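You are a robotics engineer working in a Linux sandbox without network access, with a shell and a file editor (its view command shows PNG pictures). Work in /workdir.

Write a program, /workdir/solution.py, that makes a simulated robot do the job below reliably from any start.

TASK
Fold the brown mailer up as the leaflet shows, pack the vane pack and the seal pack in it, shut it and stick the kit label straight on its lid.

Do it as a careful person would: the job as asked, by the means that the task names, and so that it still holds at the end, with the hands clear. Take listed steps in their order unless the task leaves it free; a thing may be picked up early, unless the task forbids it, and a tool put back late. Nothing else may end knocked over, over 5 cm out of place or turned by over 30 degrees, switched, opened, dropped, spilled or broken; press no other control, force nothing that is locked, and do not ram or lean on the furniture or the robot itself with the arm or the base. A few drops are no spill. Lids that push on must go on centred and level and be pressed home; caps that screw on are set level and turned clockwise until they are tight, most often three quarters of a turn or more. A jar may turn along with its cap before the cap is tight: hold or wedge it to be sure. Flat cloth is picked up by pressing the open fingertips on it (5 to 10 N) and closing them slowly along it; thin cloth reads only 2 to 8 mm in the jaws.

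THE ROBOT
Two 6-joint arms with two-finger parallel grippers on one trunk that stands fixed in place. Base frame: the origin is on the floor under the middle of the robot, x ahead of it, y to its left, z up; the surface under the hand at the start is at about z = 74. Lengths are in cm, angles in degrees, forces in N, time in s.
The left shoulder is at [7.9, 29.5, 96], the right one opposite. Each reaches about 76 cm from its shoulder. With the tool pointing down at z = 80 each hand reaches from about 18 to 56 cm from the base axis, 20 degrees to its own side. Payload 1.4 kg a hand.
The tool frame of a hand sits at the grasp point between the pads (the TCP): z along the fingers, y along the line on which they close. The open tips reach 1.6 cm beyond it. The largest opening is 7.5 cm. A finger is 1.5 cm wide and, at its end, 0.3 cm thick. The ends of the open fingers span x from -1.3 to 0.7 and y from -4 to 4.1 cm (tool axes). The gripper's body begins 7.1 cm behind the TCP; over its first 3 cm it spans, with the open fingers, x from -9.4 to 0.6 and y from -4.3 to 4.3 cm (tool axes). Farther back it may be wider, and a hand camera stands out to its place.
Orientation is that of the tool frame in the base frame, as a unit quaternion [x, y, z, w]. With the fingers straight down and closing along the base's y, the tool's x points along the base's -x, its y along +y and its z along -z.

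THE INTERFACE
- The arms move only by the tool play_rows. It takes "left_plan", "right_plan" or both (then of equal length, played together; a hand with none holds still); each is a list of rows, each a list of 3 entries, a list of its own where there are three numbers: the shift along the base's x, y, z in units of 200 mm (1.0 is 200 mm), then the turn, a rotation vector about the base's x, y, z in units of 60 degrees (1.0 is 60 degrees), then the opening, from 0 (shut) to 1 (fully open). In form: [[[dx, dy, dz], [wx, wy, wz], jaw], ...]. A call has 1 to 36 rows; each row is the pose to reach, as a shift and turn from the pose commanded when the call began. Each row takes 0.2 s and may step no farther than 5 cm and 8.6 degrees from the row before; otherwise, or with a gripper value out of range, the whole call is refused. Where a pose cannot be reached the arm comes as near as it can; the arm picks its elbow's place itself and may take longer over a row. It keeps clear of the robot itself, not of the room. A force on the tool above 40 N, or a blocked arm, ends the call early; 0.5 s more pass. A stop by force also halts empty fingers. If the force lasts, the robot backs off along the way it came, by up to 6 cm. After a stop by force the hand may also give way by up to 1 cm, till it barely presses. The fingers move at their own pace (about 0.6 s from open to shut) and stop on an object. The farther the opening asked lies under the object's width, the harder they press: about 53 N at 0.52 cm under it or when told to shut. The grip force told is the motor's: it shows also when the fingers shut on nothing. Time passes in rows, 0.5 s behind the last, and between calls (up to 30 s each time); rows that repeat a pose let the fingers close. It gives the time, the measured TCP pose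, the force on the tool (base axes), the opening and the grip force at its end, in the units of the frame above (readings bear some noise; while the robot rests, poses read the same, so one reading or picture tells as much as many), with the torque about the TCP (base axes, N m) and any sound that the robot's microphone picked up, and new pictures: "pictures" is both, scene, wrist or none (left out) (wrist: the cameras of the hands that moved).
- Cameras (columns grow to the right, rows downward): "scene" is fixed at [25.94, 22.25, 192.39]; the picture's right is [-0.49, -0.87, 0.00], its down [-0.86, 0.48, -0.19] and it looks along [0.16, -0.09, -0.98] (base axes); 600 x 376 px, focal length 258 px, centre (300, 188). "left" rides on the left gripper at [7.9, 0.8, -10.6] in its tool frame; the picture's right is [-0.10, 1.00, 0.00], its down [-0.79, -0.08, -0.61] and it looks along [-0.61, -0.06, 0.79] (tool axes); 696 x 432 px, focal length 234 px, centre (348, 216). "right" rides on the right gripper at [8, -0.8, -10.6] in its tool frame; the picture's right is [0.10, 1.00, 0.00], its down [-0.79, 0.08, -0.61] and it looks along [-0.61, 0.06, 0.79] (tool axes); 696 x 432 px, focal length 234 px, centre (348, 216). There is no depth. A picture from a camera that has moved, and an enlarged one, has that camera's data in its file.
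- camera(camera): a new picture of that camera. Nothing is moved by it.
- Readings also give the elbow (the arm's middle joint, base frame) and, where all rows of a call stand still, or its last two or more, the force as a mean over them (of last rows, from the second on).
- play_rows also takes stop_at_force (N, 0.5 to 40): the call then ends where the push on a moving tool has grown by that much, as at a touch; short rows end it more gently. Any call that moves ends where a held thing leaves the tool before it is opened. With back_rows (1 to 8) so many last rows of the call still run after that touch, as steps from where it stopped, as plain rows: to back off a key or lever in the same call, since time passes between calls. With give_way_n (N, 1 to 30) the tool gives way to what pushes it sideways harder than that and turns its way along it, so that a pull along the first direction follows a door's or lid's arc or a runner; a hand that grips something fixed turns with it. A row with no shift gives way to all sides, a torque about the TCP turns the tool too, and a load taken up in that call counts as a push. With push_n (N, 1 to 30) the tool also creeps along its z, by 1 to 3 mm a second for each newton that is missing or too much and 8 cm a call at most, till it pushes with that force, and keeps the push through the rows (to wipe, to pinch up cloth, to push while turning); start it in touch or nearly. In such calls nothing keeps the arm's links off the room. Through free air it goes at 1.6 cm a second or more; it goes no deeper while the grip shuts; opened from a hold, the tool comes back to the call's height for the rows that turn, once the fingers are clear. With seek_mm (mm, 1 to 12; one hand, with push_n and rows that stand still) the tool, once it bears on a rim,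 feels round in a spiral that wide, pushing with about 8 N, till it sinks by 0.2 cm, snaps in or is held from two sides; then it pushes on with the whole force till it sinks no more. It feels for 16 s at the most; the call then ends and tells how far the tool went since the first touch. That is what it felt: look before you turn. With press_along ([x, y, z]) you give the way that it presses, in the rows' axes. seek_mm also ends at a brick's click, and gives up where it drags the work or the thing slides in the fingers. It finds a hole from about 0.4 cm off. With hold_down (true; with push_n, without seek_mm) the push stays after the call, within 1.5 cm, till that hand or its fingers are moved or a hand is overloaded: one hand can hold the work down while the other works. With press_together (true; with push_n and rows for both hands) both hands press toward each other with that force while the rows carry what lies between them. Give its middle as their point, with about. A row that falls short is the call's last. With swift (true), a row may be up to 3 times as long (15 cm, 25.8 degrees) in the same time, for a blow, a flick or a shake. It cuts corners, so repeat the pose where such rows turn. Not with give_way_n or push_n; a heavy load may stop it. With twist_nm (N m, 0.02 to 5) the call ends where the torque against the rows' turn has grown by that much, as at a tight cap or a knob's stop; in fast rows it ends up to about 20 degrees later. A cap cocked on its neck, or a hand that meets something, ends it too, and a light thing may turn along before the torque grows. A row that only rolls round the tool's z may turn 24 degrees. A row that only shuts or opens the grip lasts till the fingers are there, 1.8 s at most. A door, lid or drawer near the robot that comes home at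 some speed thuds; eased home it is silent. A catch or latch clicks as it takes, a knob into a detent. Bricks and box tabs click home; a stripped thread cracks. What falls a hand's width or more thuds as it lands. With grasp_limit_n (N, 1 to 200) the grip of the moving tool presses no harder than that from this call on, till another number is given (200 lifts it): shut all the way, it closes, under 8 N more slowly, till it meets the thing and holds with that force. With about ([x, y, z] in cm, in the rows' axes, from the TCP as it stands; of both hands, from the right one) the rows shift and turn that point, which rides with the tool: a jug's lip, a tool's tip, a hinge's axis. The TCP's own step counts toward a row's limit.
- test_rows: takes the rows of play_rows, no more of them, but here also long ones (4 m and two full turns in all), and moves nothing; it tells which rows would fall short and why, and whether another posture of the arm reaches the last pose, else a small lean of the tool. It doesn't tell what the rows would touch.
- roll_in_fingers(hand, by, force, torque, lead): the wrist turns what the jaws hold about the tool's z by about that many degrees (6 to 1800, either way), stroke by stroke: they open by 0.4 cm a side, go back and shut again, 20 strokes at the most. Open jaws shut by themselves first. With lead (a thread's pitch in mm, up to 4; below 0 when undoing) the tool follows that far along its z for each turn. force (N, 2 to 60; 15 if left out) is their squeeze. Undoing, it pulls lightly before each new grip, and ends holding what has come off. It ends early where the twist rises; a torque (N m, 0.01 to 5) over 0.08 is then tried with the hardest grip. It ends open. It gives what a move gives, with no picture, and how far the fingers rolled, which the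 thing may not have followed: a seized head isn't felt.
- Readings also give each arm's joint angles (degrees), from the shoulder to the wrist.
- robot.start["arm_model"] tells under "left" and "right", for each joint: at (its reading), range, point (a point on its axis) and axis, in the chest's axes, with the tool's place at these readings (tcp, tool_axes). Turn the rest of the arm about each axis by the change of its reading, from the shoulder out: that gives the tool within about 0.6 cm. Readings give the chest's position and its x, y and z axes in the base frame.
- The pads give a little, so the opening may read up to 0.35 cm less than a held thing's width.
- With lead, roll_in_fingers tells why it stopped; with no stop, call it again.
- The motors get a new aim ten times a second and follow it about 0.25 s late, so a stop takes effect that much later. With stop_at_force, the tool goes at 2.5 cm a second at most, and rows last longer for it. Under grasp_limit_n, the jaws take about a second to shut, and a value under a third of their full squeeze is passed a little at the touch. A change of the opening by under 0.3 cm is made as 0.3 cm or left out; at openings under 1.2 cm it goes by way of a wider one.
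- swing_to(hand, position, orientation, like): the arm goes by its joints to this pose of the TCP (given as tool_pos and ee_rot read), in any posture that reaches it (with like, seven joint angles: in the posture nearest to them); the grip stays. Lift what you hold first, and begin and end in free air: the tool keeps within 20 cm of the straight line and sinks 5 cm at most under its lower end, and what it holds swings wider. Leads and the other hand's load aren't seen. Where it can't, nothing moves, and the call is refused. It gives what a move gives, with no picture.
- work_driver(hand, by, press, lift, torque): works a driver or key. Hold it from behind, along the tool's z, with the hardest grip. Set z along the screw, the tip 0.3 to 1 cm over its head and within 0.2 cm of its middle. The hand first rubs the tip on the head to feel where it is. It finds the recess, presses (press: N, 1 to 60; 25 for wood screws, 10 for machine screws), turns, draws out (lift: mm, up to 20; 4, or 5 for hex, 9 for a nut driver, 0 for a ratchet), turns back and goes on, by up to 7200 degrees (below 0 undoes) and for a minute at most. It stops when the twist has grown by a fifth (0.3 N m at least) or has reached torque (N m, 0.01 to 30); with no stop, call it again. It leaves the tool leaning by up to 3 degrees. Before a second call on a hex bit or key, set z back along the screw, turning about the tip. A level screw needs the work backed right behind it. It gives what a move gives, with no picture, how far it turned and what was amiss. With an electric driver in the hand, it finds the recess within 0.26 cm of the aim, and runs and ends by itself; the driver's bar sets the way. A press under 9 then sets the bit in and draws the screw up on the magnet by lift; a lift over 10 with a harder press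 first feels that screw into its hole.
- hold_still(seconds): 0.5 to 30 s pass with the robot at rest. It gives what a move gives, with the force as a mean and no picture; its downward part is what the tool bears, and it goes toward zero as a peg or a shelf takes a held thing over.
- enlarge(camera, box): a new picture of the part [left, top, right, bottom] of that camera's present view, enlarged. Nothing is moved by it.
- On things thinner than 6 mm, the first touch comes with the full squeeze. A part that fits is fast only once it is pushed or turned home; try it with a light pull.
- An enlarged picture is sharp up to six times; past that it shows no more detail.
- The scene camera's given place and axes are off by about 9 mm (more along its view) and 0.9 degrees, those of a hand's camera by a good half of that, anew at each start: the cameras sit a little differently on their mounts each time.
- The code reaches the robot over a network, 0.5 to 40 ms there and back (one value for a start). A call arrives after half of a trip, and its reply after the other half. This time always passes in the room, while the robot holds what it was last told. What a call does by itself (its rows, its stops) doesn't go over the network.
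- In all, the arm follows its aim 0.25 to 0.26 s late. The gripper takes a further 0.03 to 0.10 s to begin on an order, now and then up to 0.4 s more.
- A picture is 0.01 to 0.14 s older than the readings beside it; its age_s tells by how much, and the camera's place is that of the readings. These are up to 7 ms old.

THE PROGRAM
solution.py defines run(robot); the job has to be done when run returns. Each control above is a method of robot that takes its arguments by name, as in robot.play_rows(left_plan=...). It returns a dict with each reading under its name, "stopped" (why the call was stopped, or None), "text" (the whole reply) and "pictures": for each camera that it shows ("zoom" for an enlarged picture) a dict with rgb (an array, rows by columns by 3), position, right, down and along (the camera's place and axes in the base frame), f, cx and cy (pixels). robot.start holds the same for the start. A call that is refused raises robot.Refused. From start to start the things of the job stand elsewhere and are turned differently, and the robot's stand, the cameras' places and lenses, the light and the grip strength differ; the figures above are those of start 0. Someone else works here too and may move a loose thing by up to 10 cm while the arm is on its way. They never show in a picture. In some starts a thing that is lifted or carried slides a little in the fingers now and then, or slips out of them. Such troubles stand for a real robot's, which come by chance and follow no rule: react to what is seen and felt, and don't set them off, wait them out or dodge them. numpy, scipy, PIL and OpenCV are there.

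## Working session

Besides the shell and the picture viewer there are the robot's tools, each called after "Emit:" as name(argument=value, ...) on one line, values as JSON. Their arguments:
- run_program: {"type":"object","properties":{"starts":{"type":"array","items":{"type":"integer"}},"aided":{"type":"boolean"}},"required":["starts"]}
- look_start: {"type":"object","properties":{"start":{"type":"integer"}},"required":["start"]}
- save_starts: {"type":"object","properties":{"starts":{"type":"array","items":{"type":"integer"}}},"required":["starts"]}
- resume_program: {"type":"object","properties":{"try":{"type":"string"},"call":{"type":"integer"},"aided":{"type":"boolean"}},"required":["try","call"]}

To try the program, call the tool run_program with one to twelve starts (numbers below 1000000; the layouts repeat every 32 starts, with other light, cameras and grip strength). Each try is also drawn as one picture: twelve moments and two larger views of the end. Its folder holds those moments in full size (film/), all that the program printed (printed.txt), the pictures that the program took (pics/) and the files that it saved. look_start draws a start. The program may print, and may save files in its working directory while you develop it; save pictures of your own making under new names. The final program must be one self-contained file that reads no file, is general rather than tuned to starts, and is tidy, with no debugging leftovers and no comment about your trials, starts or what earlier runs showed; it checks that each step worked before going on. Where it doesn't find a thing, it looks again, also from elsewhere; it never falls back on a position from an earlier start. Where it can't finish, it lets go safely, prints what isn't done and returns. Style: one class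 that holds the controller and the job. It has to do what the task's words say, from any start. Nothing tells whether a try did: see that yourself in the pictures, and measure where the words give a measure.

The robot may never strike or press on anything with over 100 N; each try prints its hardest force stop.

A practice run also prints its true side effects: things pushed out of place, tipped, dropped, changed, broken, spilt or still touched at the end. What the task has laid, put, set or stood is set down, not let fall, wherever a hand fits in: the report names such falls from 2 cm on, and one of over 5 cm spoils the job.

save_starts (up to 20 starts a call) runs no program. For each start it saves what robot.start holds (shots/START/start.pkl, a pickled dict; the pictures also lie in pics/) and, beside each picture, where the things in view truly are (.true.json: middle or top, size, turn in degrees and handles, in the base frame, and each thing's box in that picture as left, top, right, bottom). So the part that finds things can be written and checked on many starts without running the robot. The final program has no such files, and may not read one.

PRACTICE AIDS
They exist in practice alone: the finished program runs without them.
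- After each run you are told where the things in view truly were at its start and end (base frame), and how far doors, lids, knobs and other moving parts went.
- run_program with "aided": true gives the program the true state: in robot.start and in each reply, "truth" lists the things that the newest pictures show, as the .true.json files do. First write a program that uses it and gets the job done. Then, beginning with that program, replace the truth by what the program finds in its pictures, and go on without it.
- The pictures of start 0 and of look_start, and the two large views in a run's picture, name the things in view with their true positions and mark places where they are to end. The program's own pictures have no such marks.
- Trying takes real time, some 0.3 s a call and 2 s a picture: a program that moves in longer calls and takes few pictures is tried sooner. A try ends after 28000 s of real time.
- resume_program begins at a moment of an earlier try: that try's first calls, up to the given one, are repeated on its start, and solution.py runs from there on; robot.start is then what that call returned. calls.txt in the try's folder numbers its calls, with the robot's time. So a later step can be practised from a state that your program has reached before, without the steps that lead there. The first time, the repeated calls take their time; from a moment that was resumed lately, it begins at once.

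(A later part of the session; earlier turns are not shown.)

Emit:
run_program(starts=[123,28,29,30])

```text
start 123: the program ran to its end; ended at 1319 s after 679 calls; force stops 0; side effects: none; picture: runs/132_start123/film.png
truly, at the start (base frame, cm): brown mailer middle [48.8, 3.0, 74.1], turned 87.0 degrees; vane pack middle [47.2, 30.1, 74.9], turned 164.0 degrees; brown mailer inside top [48.4, 3.0, 74.3], turned 87.0 degrees; seal pack middle [50.9, 46.5, 74.8], turned 0.0 degrees; kit label middle [63.7, -26.5, 81.5], turned -65.0 degrees; brown mailer left lid wing middle [29.6, -7.2, 74.1], turned to 0.0 degrees (shut 90.0, open 0.0); brown mailer lid middle [30.2, 3.9, 74.1], turned to -0.0 degrees (shut 90.0, open 0.0); brown mailer tuck flap middle [21.3, 4.3, 74.1], turned to -0.0 degrees (shut 90.0, open 0.0); brown mailer left back ear middle [39.0, -8.8, 74.1], turned to 0.0 degrees (shut 90.0, open 0.0); brown mailer back wall middle [39.4, 3.4, 74.1], turned to -0.0 degrees (shut 90.0, open 0.0); brown mailer right lid wing middle [30.7, 15.0, 74.1], turned to 0.0 degrees (shut 90.0, open 0.0); brown mailer right back ear middle [40.2, 15.7, 74.1], turned to 0.0 degrees (shut 90.0, open 0.0); brown mailer left outer wall middle [48.2, -10.1, 74.1], turned to 0.0 degrees (shut 90.0, open 0.0); brown mailer left wall top middle [48.0, -13.7, 74.1], turned to 0.0 degrees (shut 90.0, open 0.0); brown mailer left inner wall middle [47.8, -17.2, 74.1], turned to 0.0 degrees (shut 90.0, open 0.0); brown mailer right inner wall middle [49.8, 23.2, 74.1], turned to 0.0 degrees (shut 90.0, open 0.0)
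truly, at the end (base frame, cm): kit label middle [44.1, 9.2, 80.6], turned -15.0 degrees; brown mailer left wall top middle [33.1, 12.1, 80.6], turned to 93.8 degrees (shut 90.0, open 0.0); brown mailer left outer wall middle [32.8, 12.2, 77.4], turned to 89.6 degrees (shut 90.0, open 0.0); brown mailer left lid wing middle [34.3, 11.8, 78.0], turned to 98.9 degrees (shut 90.0, open 0.0); brown mailer left inner wall middle [33.5, 12.0, 77.4], turned to 85.6 degrees (shut 90.0, open 0.0); brown mailer back wall middle [43.8, 15.5, 77.4], turned to 91.1 degrees (shut 90.0, open 0.0); brown mailer lid middle [42.3, 9.7, 80.4], turned to 91.1 degrees (shut 90.0, open 0.0)
truly, parts that move: brown mailer left lid wing turns from 90 (shut) to 0 (open) degrees: 0 at the start, 0 to 172 on the way, 98.9 at the end; brown mailer lid turns from 90 (shut) to 0 (open) degrees: -0 at the start, -41.8 to 91.4 on the way, 91.1 at the end; brown mailer tuck flap turns from 90 (shut) to 0 (open) degrees: -0 at the start, -0 to 115.2 on the way, 88.5 at the end; brown mailer left back ear turns from 90 (shut) to 0 (open) degrees: 0 at the start, -33.5 to 149.7 on the way, 89.6 at the end; brown mailer back wall turns from 90 (shut) to 0 (open) degrees: -0 at the start, -0 to 148.2 on the way, 91.1 at the end; brown mailer right lid wing turns from 90 (shut) to 0 (open) degrees: 0 at the start, -0.6 to 172 on the way, 98.9 at the end; brown mailer right back ear turns from 90 (shut) to 0 (open) degrees: 0 at the start, -33.5 to 158.6 on the way, 89.6 at the end; brown mailer left outer wall turns from 90 (shut) to 0 (open) degrees: 0 at the start, -0.3 to 90.4 on the way, 89.6 at the end
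Trouble with packing the vane pack: the vane pack has slipped out of the jaws.

start 28: the program ran to its end; ended at 1385 s after 708 calls; force stops 0; side effects: none; picture: runs/132_start28/film.png
truly, at the start (base frame, cm): brown mailer middle [38.8, 7.7, 74.1], turned -101.0 degrees; vane pack middle [45.8, 46.0, 74.9], turned -169.0 degrees; brown mailer inside top [39.2, 7.6, 74.3], turned -101.0 degrees; seal pack middle [27.2, 42.8, 74.8], turned -106.0 degrees; kit label middle [42.2, -25.1, 81.5], turned -92.0 degrees; brown mailer left inner wall middle [42.7, 27.5, 74.1], turned to 0.0 degrees (shut 90.0, open 0.0); brown mailer left wall top middle [42.0, 24.1, 74.1], turned to 0.0 degrees (shut 90.0, open 0.0); brown mailer left front ear middle [32.1, 21.5, 74.1], turned to -0.0 degrees (shut 90.0, open 0.0); label feeder middle [45.5, -25.2, 77.7], turned -92.0 degrees; brown mailer left outer wall middle [41.3, 20.6, 74.1], turned to 0.0 degrees (shut 90.0, open 0.0); brown mailer left back ear middle [50.3, 17.9, 74.1], turned to 0.0 degrees (shut 90.0, open 0.0); brown mailer right inner wall middle [34.8, -12.1, 74.1], turned to 0.0 degrees (shut 90.0, open 0.0); brown mailer front wall middle [29.6, 9.5, 74.1], turned to 0.0 degrees (shut 90.0, open 0.0); brown mailer right wall top middle [35.5, -8.7, 74.1], turned to 0.0 degrees (shut 90.0, open 0.0); brown mailer left lid wing middle [59.3, 15.0, 74.1], turned to 0.0 degrees (shut 90.0, open 0.0); brown mailer back wall middle [48.0, 5.9, 74.1], turned to -0.0 degrees (shut 90.0, open 0.0)
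truly, at the end (base frame, cm): brown mailer middle [43.1, 17.9, 74.1], turned 15.0 degrees; kit label middle [45.2, 18.6, 80.6], turned 15.0 degrees; brown mailer back wall middle [41.5, 23.7, 77.4], turned to 91.1 degrees (shut 90.0, open 0.0); label feeder middle [45.5, -25.2, 77.7], turned -92.0 degrees; brown mailer left wall top middle [33.9, 15.4, 80.6], turned to 94.2 degrees (shut 90.0, open 0.0); brown mailer lid middle [43.1, 17.9, 80.4], turned to 91.1 degrees (shut 90.0, open 0.0); brown mailer left lid wing middle [35.0, 15.7, 78.0], turned to 98.7 degrees (shut 90.0, open 0.0); brown mailer left inner wall middle [34.3, 15.5, 77.4], turned to 85.1 degrees (shut 90.0, open 0.0); brown mailer left outer wall middle [33.6, 15.3, 77.4], turned to 89.6 degrees (shut 90.0, open 0.0); brown mailer right wall top middle [52.3, 20.4, 80.6], turned to 94.8 degrees (shut 90.0, open 0.0); brown mailer right lid wing middle [51.1, 20.1, 78.0], turned to 98.8 degrees (shut 90.0, open 0.0); brown mailer right inner wall middle [51.9, 20.3, 77.4], turned to 84.6 degrees (shut 90.0, open 0.0); brown mailer right outer wall middle [52.6, 20.4, 77.4], turned to 89.6 degrees (shut 90.0, open 0.0); brown mailer tuck flap middle [44.6, 12.2, 77.3], turned to 88.5 degrees (shut 90.0, open 0.0); brown mailer front wall middle [44.7, 11.9, 77.4], turned to 89.3 degrees (shut 90.0, open 0.0)
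truly, parts that move: brown mailer left inner wall turns from 90 (shut) to 0 (open) degrees: 0 at the start, -1.3 to 109.9 on the way, 85.1 at the end; brown mailer left wall top turns from 90 (shut) to 0 (open) degrees: 0 at the start, 0 to 119.1 on the way, 94.2 at the end; brown mailer left front ear turns from 90 (shut) to 0 (open) degrees: -0 at the start, -51.1 to 172 on the way, 89.6 at the end; brown mailer left outer wall turns from 90 (shut) to 0 (open) degrees: 0 at the start, 0 to 90.4 on the way, 89.6 at the end; brown mailer left back ear turns from 90 (shut) to 0 (open) degrees: 0 at the start, -28.3 to 151.7 on the way, 89.6 at the end; brown mailer right inner wall turns from 90 (shut) to 0 (open) degrees: 0 at the start, -1.3 to 97.7 on the way, 84.6 at the end; brown mailer front wall turns from 90 (shut) to 0 (open) degrees: 0 at the start, 0 to 152.7 on the way, 89.3 at the end; brown mailer right wall top turns from 90 (shut) to 0 (open) degrees: 0 at the start, 0 to 123.3 on the way, 94.8 at the end

start 29: the program ran to its end; ended at 146 s after 126 calls; force stops 0; side effects: none; picture: runs/132_start29/film.png
truly, at the start (base frame, cm): brown mailer middle [39.6, 15.3, 74.1], turned -80.0 degrees; vane pack middle [46.1, 47.6, 74.9], turned 57.0 degrees; brown mailer inside top [40.0, 15.3, 74.3], turned -80.0 degrees; seal pack middle [64.7, 40.6, 74.8], turned -14.0 degrees; kit label middle [52.3, -19.8, 81.5], turned -63.0 degrees; brown mailer right front ear middle [32.6, 1.6, 74.1], turned to -0.0 degrees (shut 90.0, open 0.0); brown mailer left front ear middle [28.4, 25.8, 74.1], turned to -0.0 degrees (shut 90.0, open 0.0); brown mailer right outer wall middle [41.8, 2.4, 74.1], turned to 0.0 degrees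 (shut 90.0, open 0.0); brown mailer right wall top middle [42.5, -1.2, 74.1], turned to 0.0 degrees (shut 90.0, open 0.0); brown mailer front wall middle [30.4, 13.7, 74.1], turned to 0.0 degrees (shut 90.0, open 0.0); brown mailer left outer wall middle [37.4, 28.2, 74.1], turned to 0.0 degrees (shut 90.0, open 0.0); brown mailer right inner wall middle [43.0, -4.7, 74.1], turned to 0.0 degrees (shut 90.0, open 0.0); brown mailer left wall top middle [36.8, 31.7, 74.1], turned to 0.0 degrees (shut 90.0, open 0.0); brown mailer left inner wall middle [36.2, 35.2, 74.1], turned to 0.0 degrees (shut 90.0, open 0.0); brown mailer left back ear middle [46.7, 28.9, 74.1], turned to 0.0 degrees (shut 90.0, open 0.0); brown mailer right back ear middle [50.8, 4.8, 74.1], turned to 0.0 degrees (shut 90.0, open 0.0)
truly, at the end (base frame, cm): brown mailer middle [39.6, 15.3, 74.1], turned -80.0 degrees; vane pack middle [32.9, 54.2, 74.9], turned 0.0 degrees; brown mailer inside top [40.0, 15.3, 74.3], turned -80.0 degrees; seal pack middle [71.7, 34.8, 74.8], turned -16.0 degrees; kit label middle [52.3, -19.8, 81.5], turned -63.0 degrees; brown mailer right outer wall middle [41.8, 2.4, 74.1], turned to 0.0 degrees (shut 90.0, open 0.0); brown mailer right front ear middle [32.6, 1.6, 74.1], turned to -0.0 degrees (shut 90.0, open 0.0); brown mailer right wall top middle [42.5, -1.2, 74.1], turned to 0.0 degrees (shut 90.0, open 0.0); brown mailer front wall middle [30.4, 13.7, 74.1], turned to 0.0 degrees (shut 90.0, open 0.0); brown mailer right inner wall middle [43.0, -4.7, 74.1], turned to 0.0 degrees (shut 90.0, open 0.0); brown mailer right back ear middle [50.8, 4.8, 74.1], turned to 0.0 degrees (shut 90.0, open 0.0); brown mailer back wall middle [48.9, 16.9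, 74.1], turned to -0.0 degrees (shut 90.0, open 0.0); brown mailer left front ear middle [28.4, 25.8, 74.1], turned to -0.0 degrees (shut 90.0, open 0.0); brown mailer left outer wall middle [37.4, 28.2, 74.1], turned to 0.0 degrees (shut 90.0, open 0.0); brown mailer right lid wing middle [60.0, 7.5, 74.1], turned to 0.0 degrees (shut 90.0, open 0.0); label feeder middle [55.2, -18.3, 77.7], turned -63.0 degrees
truly, parts that move: brown mailer right front ear turns from 90 (shut) to 0 (open) degrees: -0 at the start, -0 to -0 on the way, -0 at the end; brown mailer left front ear turns from 90 (shut) to 0 (open) degrees: -0 at the start, -0 to -0 on the way, -0 at the end; brown mailer right outer wall turns from 90 (shut) to 0 (open) degrees: 0 at the start, 0 to 0 on the way, 0 at the end; brown mailer right wall top turns from 90 (shut) to 0 (open) degrees: 0 at the start, 0 to 0 on the way, 0 at the end; brown mailer front wall turns from 90 (shut) to 0 (open) degrees: 0 at the start, 0 to 0 on the way, 0 at the end; brown mailer left outer wall turns from 90 (shut) to 0 (open) degrees: 0 at the start, 0 to 0 on the way, 0 at the end; brown mailer right inner wall turns from 90 (shut) to 0 (open) degrees: 0 at the start, 0 to 0 on the way, 0 at the end; brown mailer left wall top turns from 90 (shut) to 0 (open) degrees: 0 at the start, 0 to 0 on the way, 0 at the end
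Trouble with putting the seal pack aside: a pose is out of reach.
Trouble with putting the seal pack aside: a pose is out of reach.
Trouble with putting the seal pack aside: a pose is out of reach.
Trouble with putting the seal pack aside: a pose is out of reach.
Not done: putting the seal pack aside, and all after it (it has not worked in several tries).

start 30: the program ran to its end; ended at 1441 s after 737 calls; force stops 1, the hardest at 40 N; side effects: sk seals broken; picture: runs/132_start30/film.png
truly, at the start (base frame, cm): brown mailer middle [41.8, -0.8, 74.1], turned -98.0 degrees; vane pack middle [37.5, 32.4, 74.9], turned -126.0 degrees; brown mailer inside top [42.1, -0.9, 74.3], turned -98.0 degrees; seal pack middle [55.6, 21.2, 74.8], turned 126.0 degrees; kit label middle [42.0, -36.4, 81.5], turned -73.0 degrees; brown mailer right front ear middle [30.9, -11.7, 74.1], turned to -0.0 degrees (shut 90.0, open 0.0); brown mailer left front ear middle [34.2, 12.5, 74.1], turned to -0.0 degrees (shut 90.0, open 0.0); brown mailer right outer wall middle [40.0, -13.8, 74.1], turned to 0.0 degrees (shut 90.0, open 0.0); brown mailer right wall top middle [39.5, -17.4, 74.1], turned to 0.0 degrees (shut 90.0, open 0.0); brown mailer right inner wall middle [39.1, -20.9, 74.1], turned to 0.0 degrees (shut 90.0, open 0.0); brown mailer left outer wall middle [43.5, 12.1, 74.1], turned to 0.0 degrees (shut 90.0, open 0.0); brown mailer front wall middle [32.5, 0.4, 74.1], turned to 0.0 degrees (shut 90.0, open 0.0); brown mailer left wall top middle [44.0, 15.7, 74.1], turned to 0.0 degrees (shut 90.0, open 0.0); brown mailer left inner wall middle [44.4, 19.2, 74.1], turned to 0.0 degrees (shut 90.0, open 0.0); brown mailer right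 back ear middle [49.3, -14.2, 74.1], turned to 0.0 degrees (shut 90.0, open 0.0); brown mailer left back ear middle [52.6, 10.1, 74.1], turned to 0.0 degrees (shut 90.0, open 0.0)
truly, at the end (base frame, cm): kit label middle [44.8, 8.1, 80.6], turned -31.0 degrees; label feeder middle [45.2, -35.5, 77.7], turned -73.0 degrees; brown mailer left wall top middle [35.1, 14.0, 80.6], turned to 94.3 degrees (shut 90.0, open 0.0); brown mailer left outer wall middle [34.8, 14.1, 77.4], turned to 89.6 degrees (shut 90.0, open 0.0); brown mailer left inner wall middle [35.4, 13.8, 77.4], turned to 85.0 degrees (shut 90.0, open 0.0); brown mailer left lid wing middle [36.1, 13.4, 78.0], turned to 98.9 degrees (shut 90.0, open 0.0); brown mailer back wall middle [46.3, 14.3, 77.4], turned to 91.2 degrees (shut 90.0, open 0.0); brown mailer lid middle [43.2, 9.1, 80.4], turned to 91.0 degrees (shut 90.0, open 0.0); brown mailer tuck flap middle [40.2, 4.0, 77.3], turned to 88.6 degrees (shut 90.0, open 0.0); brown mailer front wall middle [40.1, 3.8, 77.4], turned to 89.2 degrees (shut 90.0, open 0.0)
truly, parts that move: brown mailer right front ear turns from 90 (shut) to 0 (open) degrees: -0 at the start, -32 to 172 on the way, 89.6 at the end; brown mailer left front ear turns from 90 (shut) to 0 (open) degrees: -0 at the start, -32 to 172 on the way, 89.6 at the end; brown mailer right outer wall turns from 90 (shut) to 0 (open) degrees: 0 at the start, 0 to 90.4 on the way, 89.6 at the end; brown mailer right wall top turns from 90 (shut) to 0 (open) degrees: 0 at the start, 0 to 117.6 on the way, 94.1 at the end; brown mailer right inner wall turns from 90 (shut) to 0 (open) degrees: 0 at the start, -0.9 to 105.8 on the way, 85.2 at the end; brown mailer left outer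 wall turns from 90 (shut) to 0 (open) degrees: 0 at the start, -0.1 to 90.4 on the way, 89.6 at the end; brown mailer front wall turns from 90 (shut) to 0 (open) degrees: 0 at the start, 0 to 147.9 on the way, 89.2 at the end; brown mailer left wall top turns from 90 (shut) to 0 (open) degrees: 0 at the start, -0.1 to 121.7 on the way, 94.3 at the end
Trouble with raising the front wall: a move has been stopped.
Trouble with raising the front wall: a move has been stopped.
```

```bash
cd /workdir; ls runs/132_start29 runs/132_start30; cat runs/132_start29/printed.txt; echo ----; cat runs/132_start30/printed.txt; wc -l src/*.py solution.py
```

```text
runs/132_start29:
calls.txt
film
film.png
pics
printed.txt
solution.py

runs/132_start30:
calls.txt
film
film.png
pics
printed.txt
solution.py
Trouble with putting the seal pack aside: a pose is out of reach.
Trouble with putting the seal pack aside: a pose is out of reach.
Trouble with putting the seal pack aside: a pose is out of reach.
Trouble with putting the seal pack aside: a pose is out of reach.
Not done: putting the seal pack aside, and all after it (it has not worked in several tries).
----
Trouble with raising the front wall: a move has been stopped.
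Trouble with raising the front wall: a move has been stopped.
   170 src/a_head.py
   316 src/b_motion.py
   315 src/c_vision.py
   144 src/d_things.py
   211 src/e_slide.py
   116 src/f_packs.py
   406 src/g_fold.py
   110 src/h_shut.py
    70 src/harness.py
   173 src/i_label.py
    71 src/j_job.py
     4 src/z_run.py
  1981 solution.py
  4087 total
```

```bash
cd /workdir; cat src/f_packs.py; cat src/j_job.py
```

```text
    # ------------------------------------------------------------------ the packs

    def pack_pose(self, place, lean, height=0.0):
        """The left hand's pose, open across the width of a pack that lies at (x, y, yaw)."""
        return self.pose((*place[:2], TABLE + height + 0.5), turn(z=place[2]) @ tool_axes(0, lean), 1.0)

    def pull_nearer(self, name, place):
        """Draw a pack toward the left arm with a fingertip on its top."""
        tip = np.array([*place[:2], TABLE + PACKS[name][2]])
        home = heading(self.mount['left'] - tip)
        axes, pull = tool_axes(home + 180, polar(home, 38)), np.r_[polar(home, 8), 0]
        self.travel(left=self.pose(tip + 2 * UP, axes))
        self.move(step=0.7, left=[self.pose(tip + shift, axes, force=-6 * UP) for shift in (0, pull)]
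                  + [self.pose(tip + pull + 3 * UP, axes)])

    def pick_pack(self, name, leans):
        """Grip a pack with one of the leans, the easiest; return that lean."""
        unseen_at = np.full(3, np.inf)
        for _ in range(6):
            if name not in self.things:
                self.park('left')
                self.find(name)
            place = self.forget(name)
            grips = [(place + (0, 0, flip), lean) for lean in leans for flip in (0, 180)]
            eases = [min(self.margin('left', self.pack_pose(*grip, height)) for height in (0, 7)) for grip in grips]
            place, lean = grips[np.argmax(np.minimum(eases, 12))]
            if max(eases) < 2:
                self.pull_nearer(name, place)
                continue
            self.travel(left=self.pack_pose(place, lean, 7))
            self.trim('left')
            if self.spot(name, self.picture('left'), place, 24):
                miss = self.things[name] - place
                miss[2] = wrap(miss[2], 180)
                if np.linalg.norm(miss * (1, 1, 0.2)) > 3:
                    continue
                self.forget(name)
                place = place + miss
            elif np.linalg.norm((place - unseen_at)[:2]) > 1:
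                # Glare can hide a pack from the hand: it is gripped unseen only if found at the same place again.
                unseen_at = place
                continue
            grip = self.pack_pose(place, lean)
            self.move(step=1.5, left=self.shifted(grip, 3 * UP))
            self.move(step=0.8, left=grip)
            self.move(dwell=4, left=grip._replace(jaw=0.0))
            self.note('gripped', 'left', cam=None)
            if self.holds(name):
                self.put_back = partial(self.set_pack_down, name, grip, 4)
                return lean
            self.move(dwell=2, left=grip)
            self.move(left=self.shifted(grip, 7 * UP))
        raise RuntimeError(f'the {name} cannot be gripped')

    def holds(self, name):
        return abs(self.opening('left') - PACKS[name][1]) < 0.6

    def set_pack_down(self, name, pose, over):
        """Carry the gripped pack to some height over a pose, set it straight down and let go."""
        pose = pose._replace(jaw=0.0)
        for stage in (partial(self.move, 2, left=self.shifted(self.goal['left'], 4 * UP)),
                      partial(self.travel, 4.0, left=self.shifted(pose, over * UP)),
                      partial(self.move, 1.5, left=self.shifted(pose, 2 * UP)),
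                      partial(self.move, 0.6, left=self.shifted(pose, -0.1 * UP))):
            self.check(self.holds(name), f'the {name} has slipped out of the jaws')
            stage()
        loose = pose._replace(jaw=(PACKS[name][1] + 1.2) / JAW_SPAN)
        self.move(dwell=3, left=loose)
        self.put_back = None
        self.move(step=2, left=self.shifted(loose, (over + 2) * UP))

    def put_aside(self, name):
        """Put a pack out of the way, so that the blank has room to be turned."""
        others = np.array([place[:2] for other, place in self.things.items() if other != name])
        places = [np.array([max(self.brink, 21) + x, 54.0, 0]) for x in range(7, 25, 2)]
        place = max(places, key=lambda place: min(*np.linalg.norm(others - place[:2], axis=1), 11.5))
        leans = [(along, across) for across in (0, -8, 8) for along in (0, -15, 15, -30, 30)
                 if self.margin('left', self.pack_pose(place, (along, across), 7)) > 5]
        lean = self.pick_pack(name, leans)
        self.set_pack_down(name, self.pack_pose(place, lean), 5)
        if not self.spot(name, self.picture('left'), place, 24):
            self.park('left')
            self.find(name)

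    def is_aside(self, name):
        return name in self.things and self.things[name][1] > 50

    def packed_at(self, name):
        """Where (box x) a pack lies in the mailer, or None; seen from above, all else in there is brown."""
        origin, axes = self.box_frame()
        picture = self.picture(self.cameras[0], origin, 30)
        cells = np.stack(np.meshgrid(np.arange(-8.6, 8.7, 0.2), np.arange(-5.5, 5.6, 0.2), 2.0), -1).reshape(-1, 3)
        pixels = self.project(picture, origin + cells @ axes.T)[0]
        light = self.sample(picture['light'], pixels)
        tint = self.sample(picture['brown'], pixels) / (light + 10)
        found = tint < -0.3 if name == 'vane pack' else (np.abs(tint) < 0.22) & (light > np.median(light))
        print('packed', name, found.sum() * 0.04, cells[found].mean(0) if found.any() else None)  # debug
        return float(np.median(cells[found, 0])) if found.sum() * 0.2 ** 2 > 10 else None

    def is_packed(self, name):
        return self.packed_at(name) is not None

    def pack(self, name):
        """Lay a pack on the bottom of the mailer, beside the other one; the hand leans away from the lid."""
        def pose():
            origin, axes = self.box_frame()
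            return self.pack_pose((*(origin + axes @ (x, -0.3, 0))[:2], self.model['box'][2] + 90), lean, height)

        other, lean = self.packed_at(next(other for other in PACKS if other != name)), (-27, 0)
        x = 3.6 if other is None else -3 * np.sign(other)
        height = CARD + (1.8 if other is not None and abs(other) < 2.2 else 0)
        self.arrange(lambda: self.move(left=[self.shifted(pose(), 11 * UP), pose()]), FRONT_PLACE)
        self.pick_pack(name, [lean])
        self.check(not self.has_moved(), 'the mailer has been moved')
        self.set_pack_down(name, pose(), 9)

    # ------------------------------------------------------------------ the job

    def back_off(self):
        """After a trouble: put back what is carried, let go of the card and draw both hands clear."""
        put_back, self.put_back = self.put_back, None
        if put_back:
            with suppress(*self.troubles):
                put_back()
        for hand in HANDS:
            with suppress(*self.troubles):
                width = self.opening(hand) + 1.5 * (self.opening(hand) > 0.1)
                self.move(dwell=2, **{hand: self.shifted(self.goal[hand], 0)._replace(jaw=min(width / JAW_SPAN, 1))})
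                self.withdraw(hand, 5)

    def achieve(self, what, done, moves, usual=None, tries=4):
        """Make some moves until a look shows that they have worked; `usual` is the mailer's place for them."""
        self.undone = what
        while not done():
            self.check(tries, 'it has not worked in several tries')
            tries -= 1
            try:
                if usual:
                    self.arrange(moves, usual)
                moves()
            except self.troubles as trouble:
                print(f'Trouble with {what}: {trouble}.')
                self.back_off()
            self.look()

    def clear_packs(self):
        for name in sorted(PACKS, key=lambda name: -self.things[name][1]):
            self.achieve(f'putting the {name} aside', partial(self.is_aside, name), partial(self.put_aside, name))

    def fold_up(self):
        """Make a box of the blank."""
        self.achieve('raising the back wall', lambda: self.angle('back') > 72, self.fold_back, BACK_PLACE, 12)
        self.achieve('raising the front wall', lambda: self.angle('front') > 72, self.raise_front_wall, FRONT_PLACE)
        for hand in HANDS:
            self.achieve(f'turning in the {hand} ears', partial(self.ears_are_in, hand),
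                         partial(self.turn_in_ears, hand), FRONT_PLACE)
            self.achieve(f'locking the {hand} side', partial(self.side_is_locked, hand),
                         partial(self.fold_side, hand), FRONT_PLACE, 6)
            side = [f'{hand} {part}' for part in ('outer', 'top', 'inner', 'front ear', 'back ear')]
            for name in ('front', 'back', *side):
                self.creased(name, 89.6, 0.3)

    def fill_and_shut(self):
        """Pack both packs, turn the flap and the wings in, and shut the lid."""
        for name in ('vane pack', 'seal pack'):
            self.achieve(f'packing the {name}', partial(self.is_packed, name), partial(self.pack, name), tries=6)
        self.achieve('creasing the flap', lambda: self.angle('flap') > 50, self.crease_flap, FLAP_PLACE)
        for hand in HANDS:
            self.achieve(f'turning in the {hand} wing', lambda: self.angle(hand + ' wing') > 84,
                         partial(self.fold_wing, hand), FRONT_PLACE)
        self.achieve('shutting the lid', lambda: self.angle('lid') > 83, partial(self.shut_lid, 'left'), FRONT_PLACE)

    def work(self):
        """Do the whole job, or as much of it as can be done."""
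        try:
            self.survey()
            self.clear_packs()
            self.fold_up()
            self.fill_and_shut()
            self.achieve('sticking the label on', self.is_labelled, self.label_lid)
            self.press_label()
        except self.troubles as trouble:
            print(f'Not done: {self.undone}, and all after it ({trouble}).')
            self.back_off()
        with suppress(*self.troubles):
            self.park()
```

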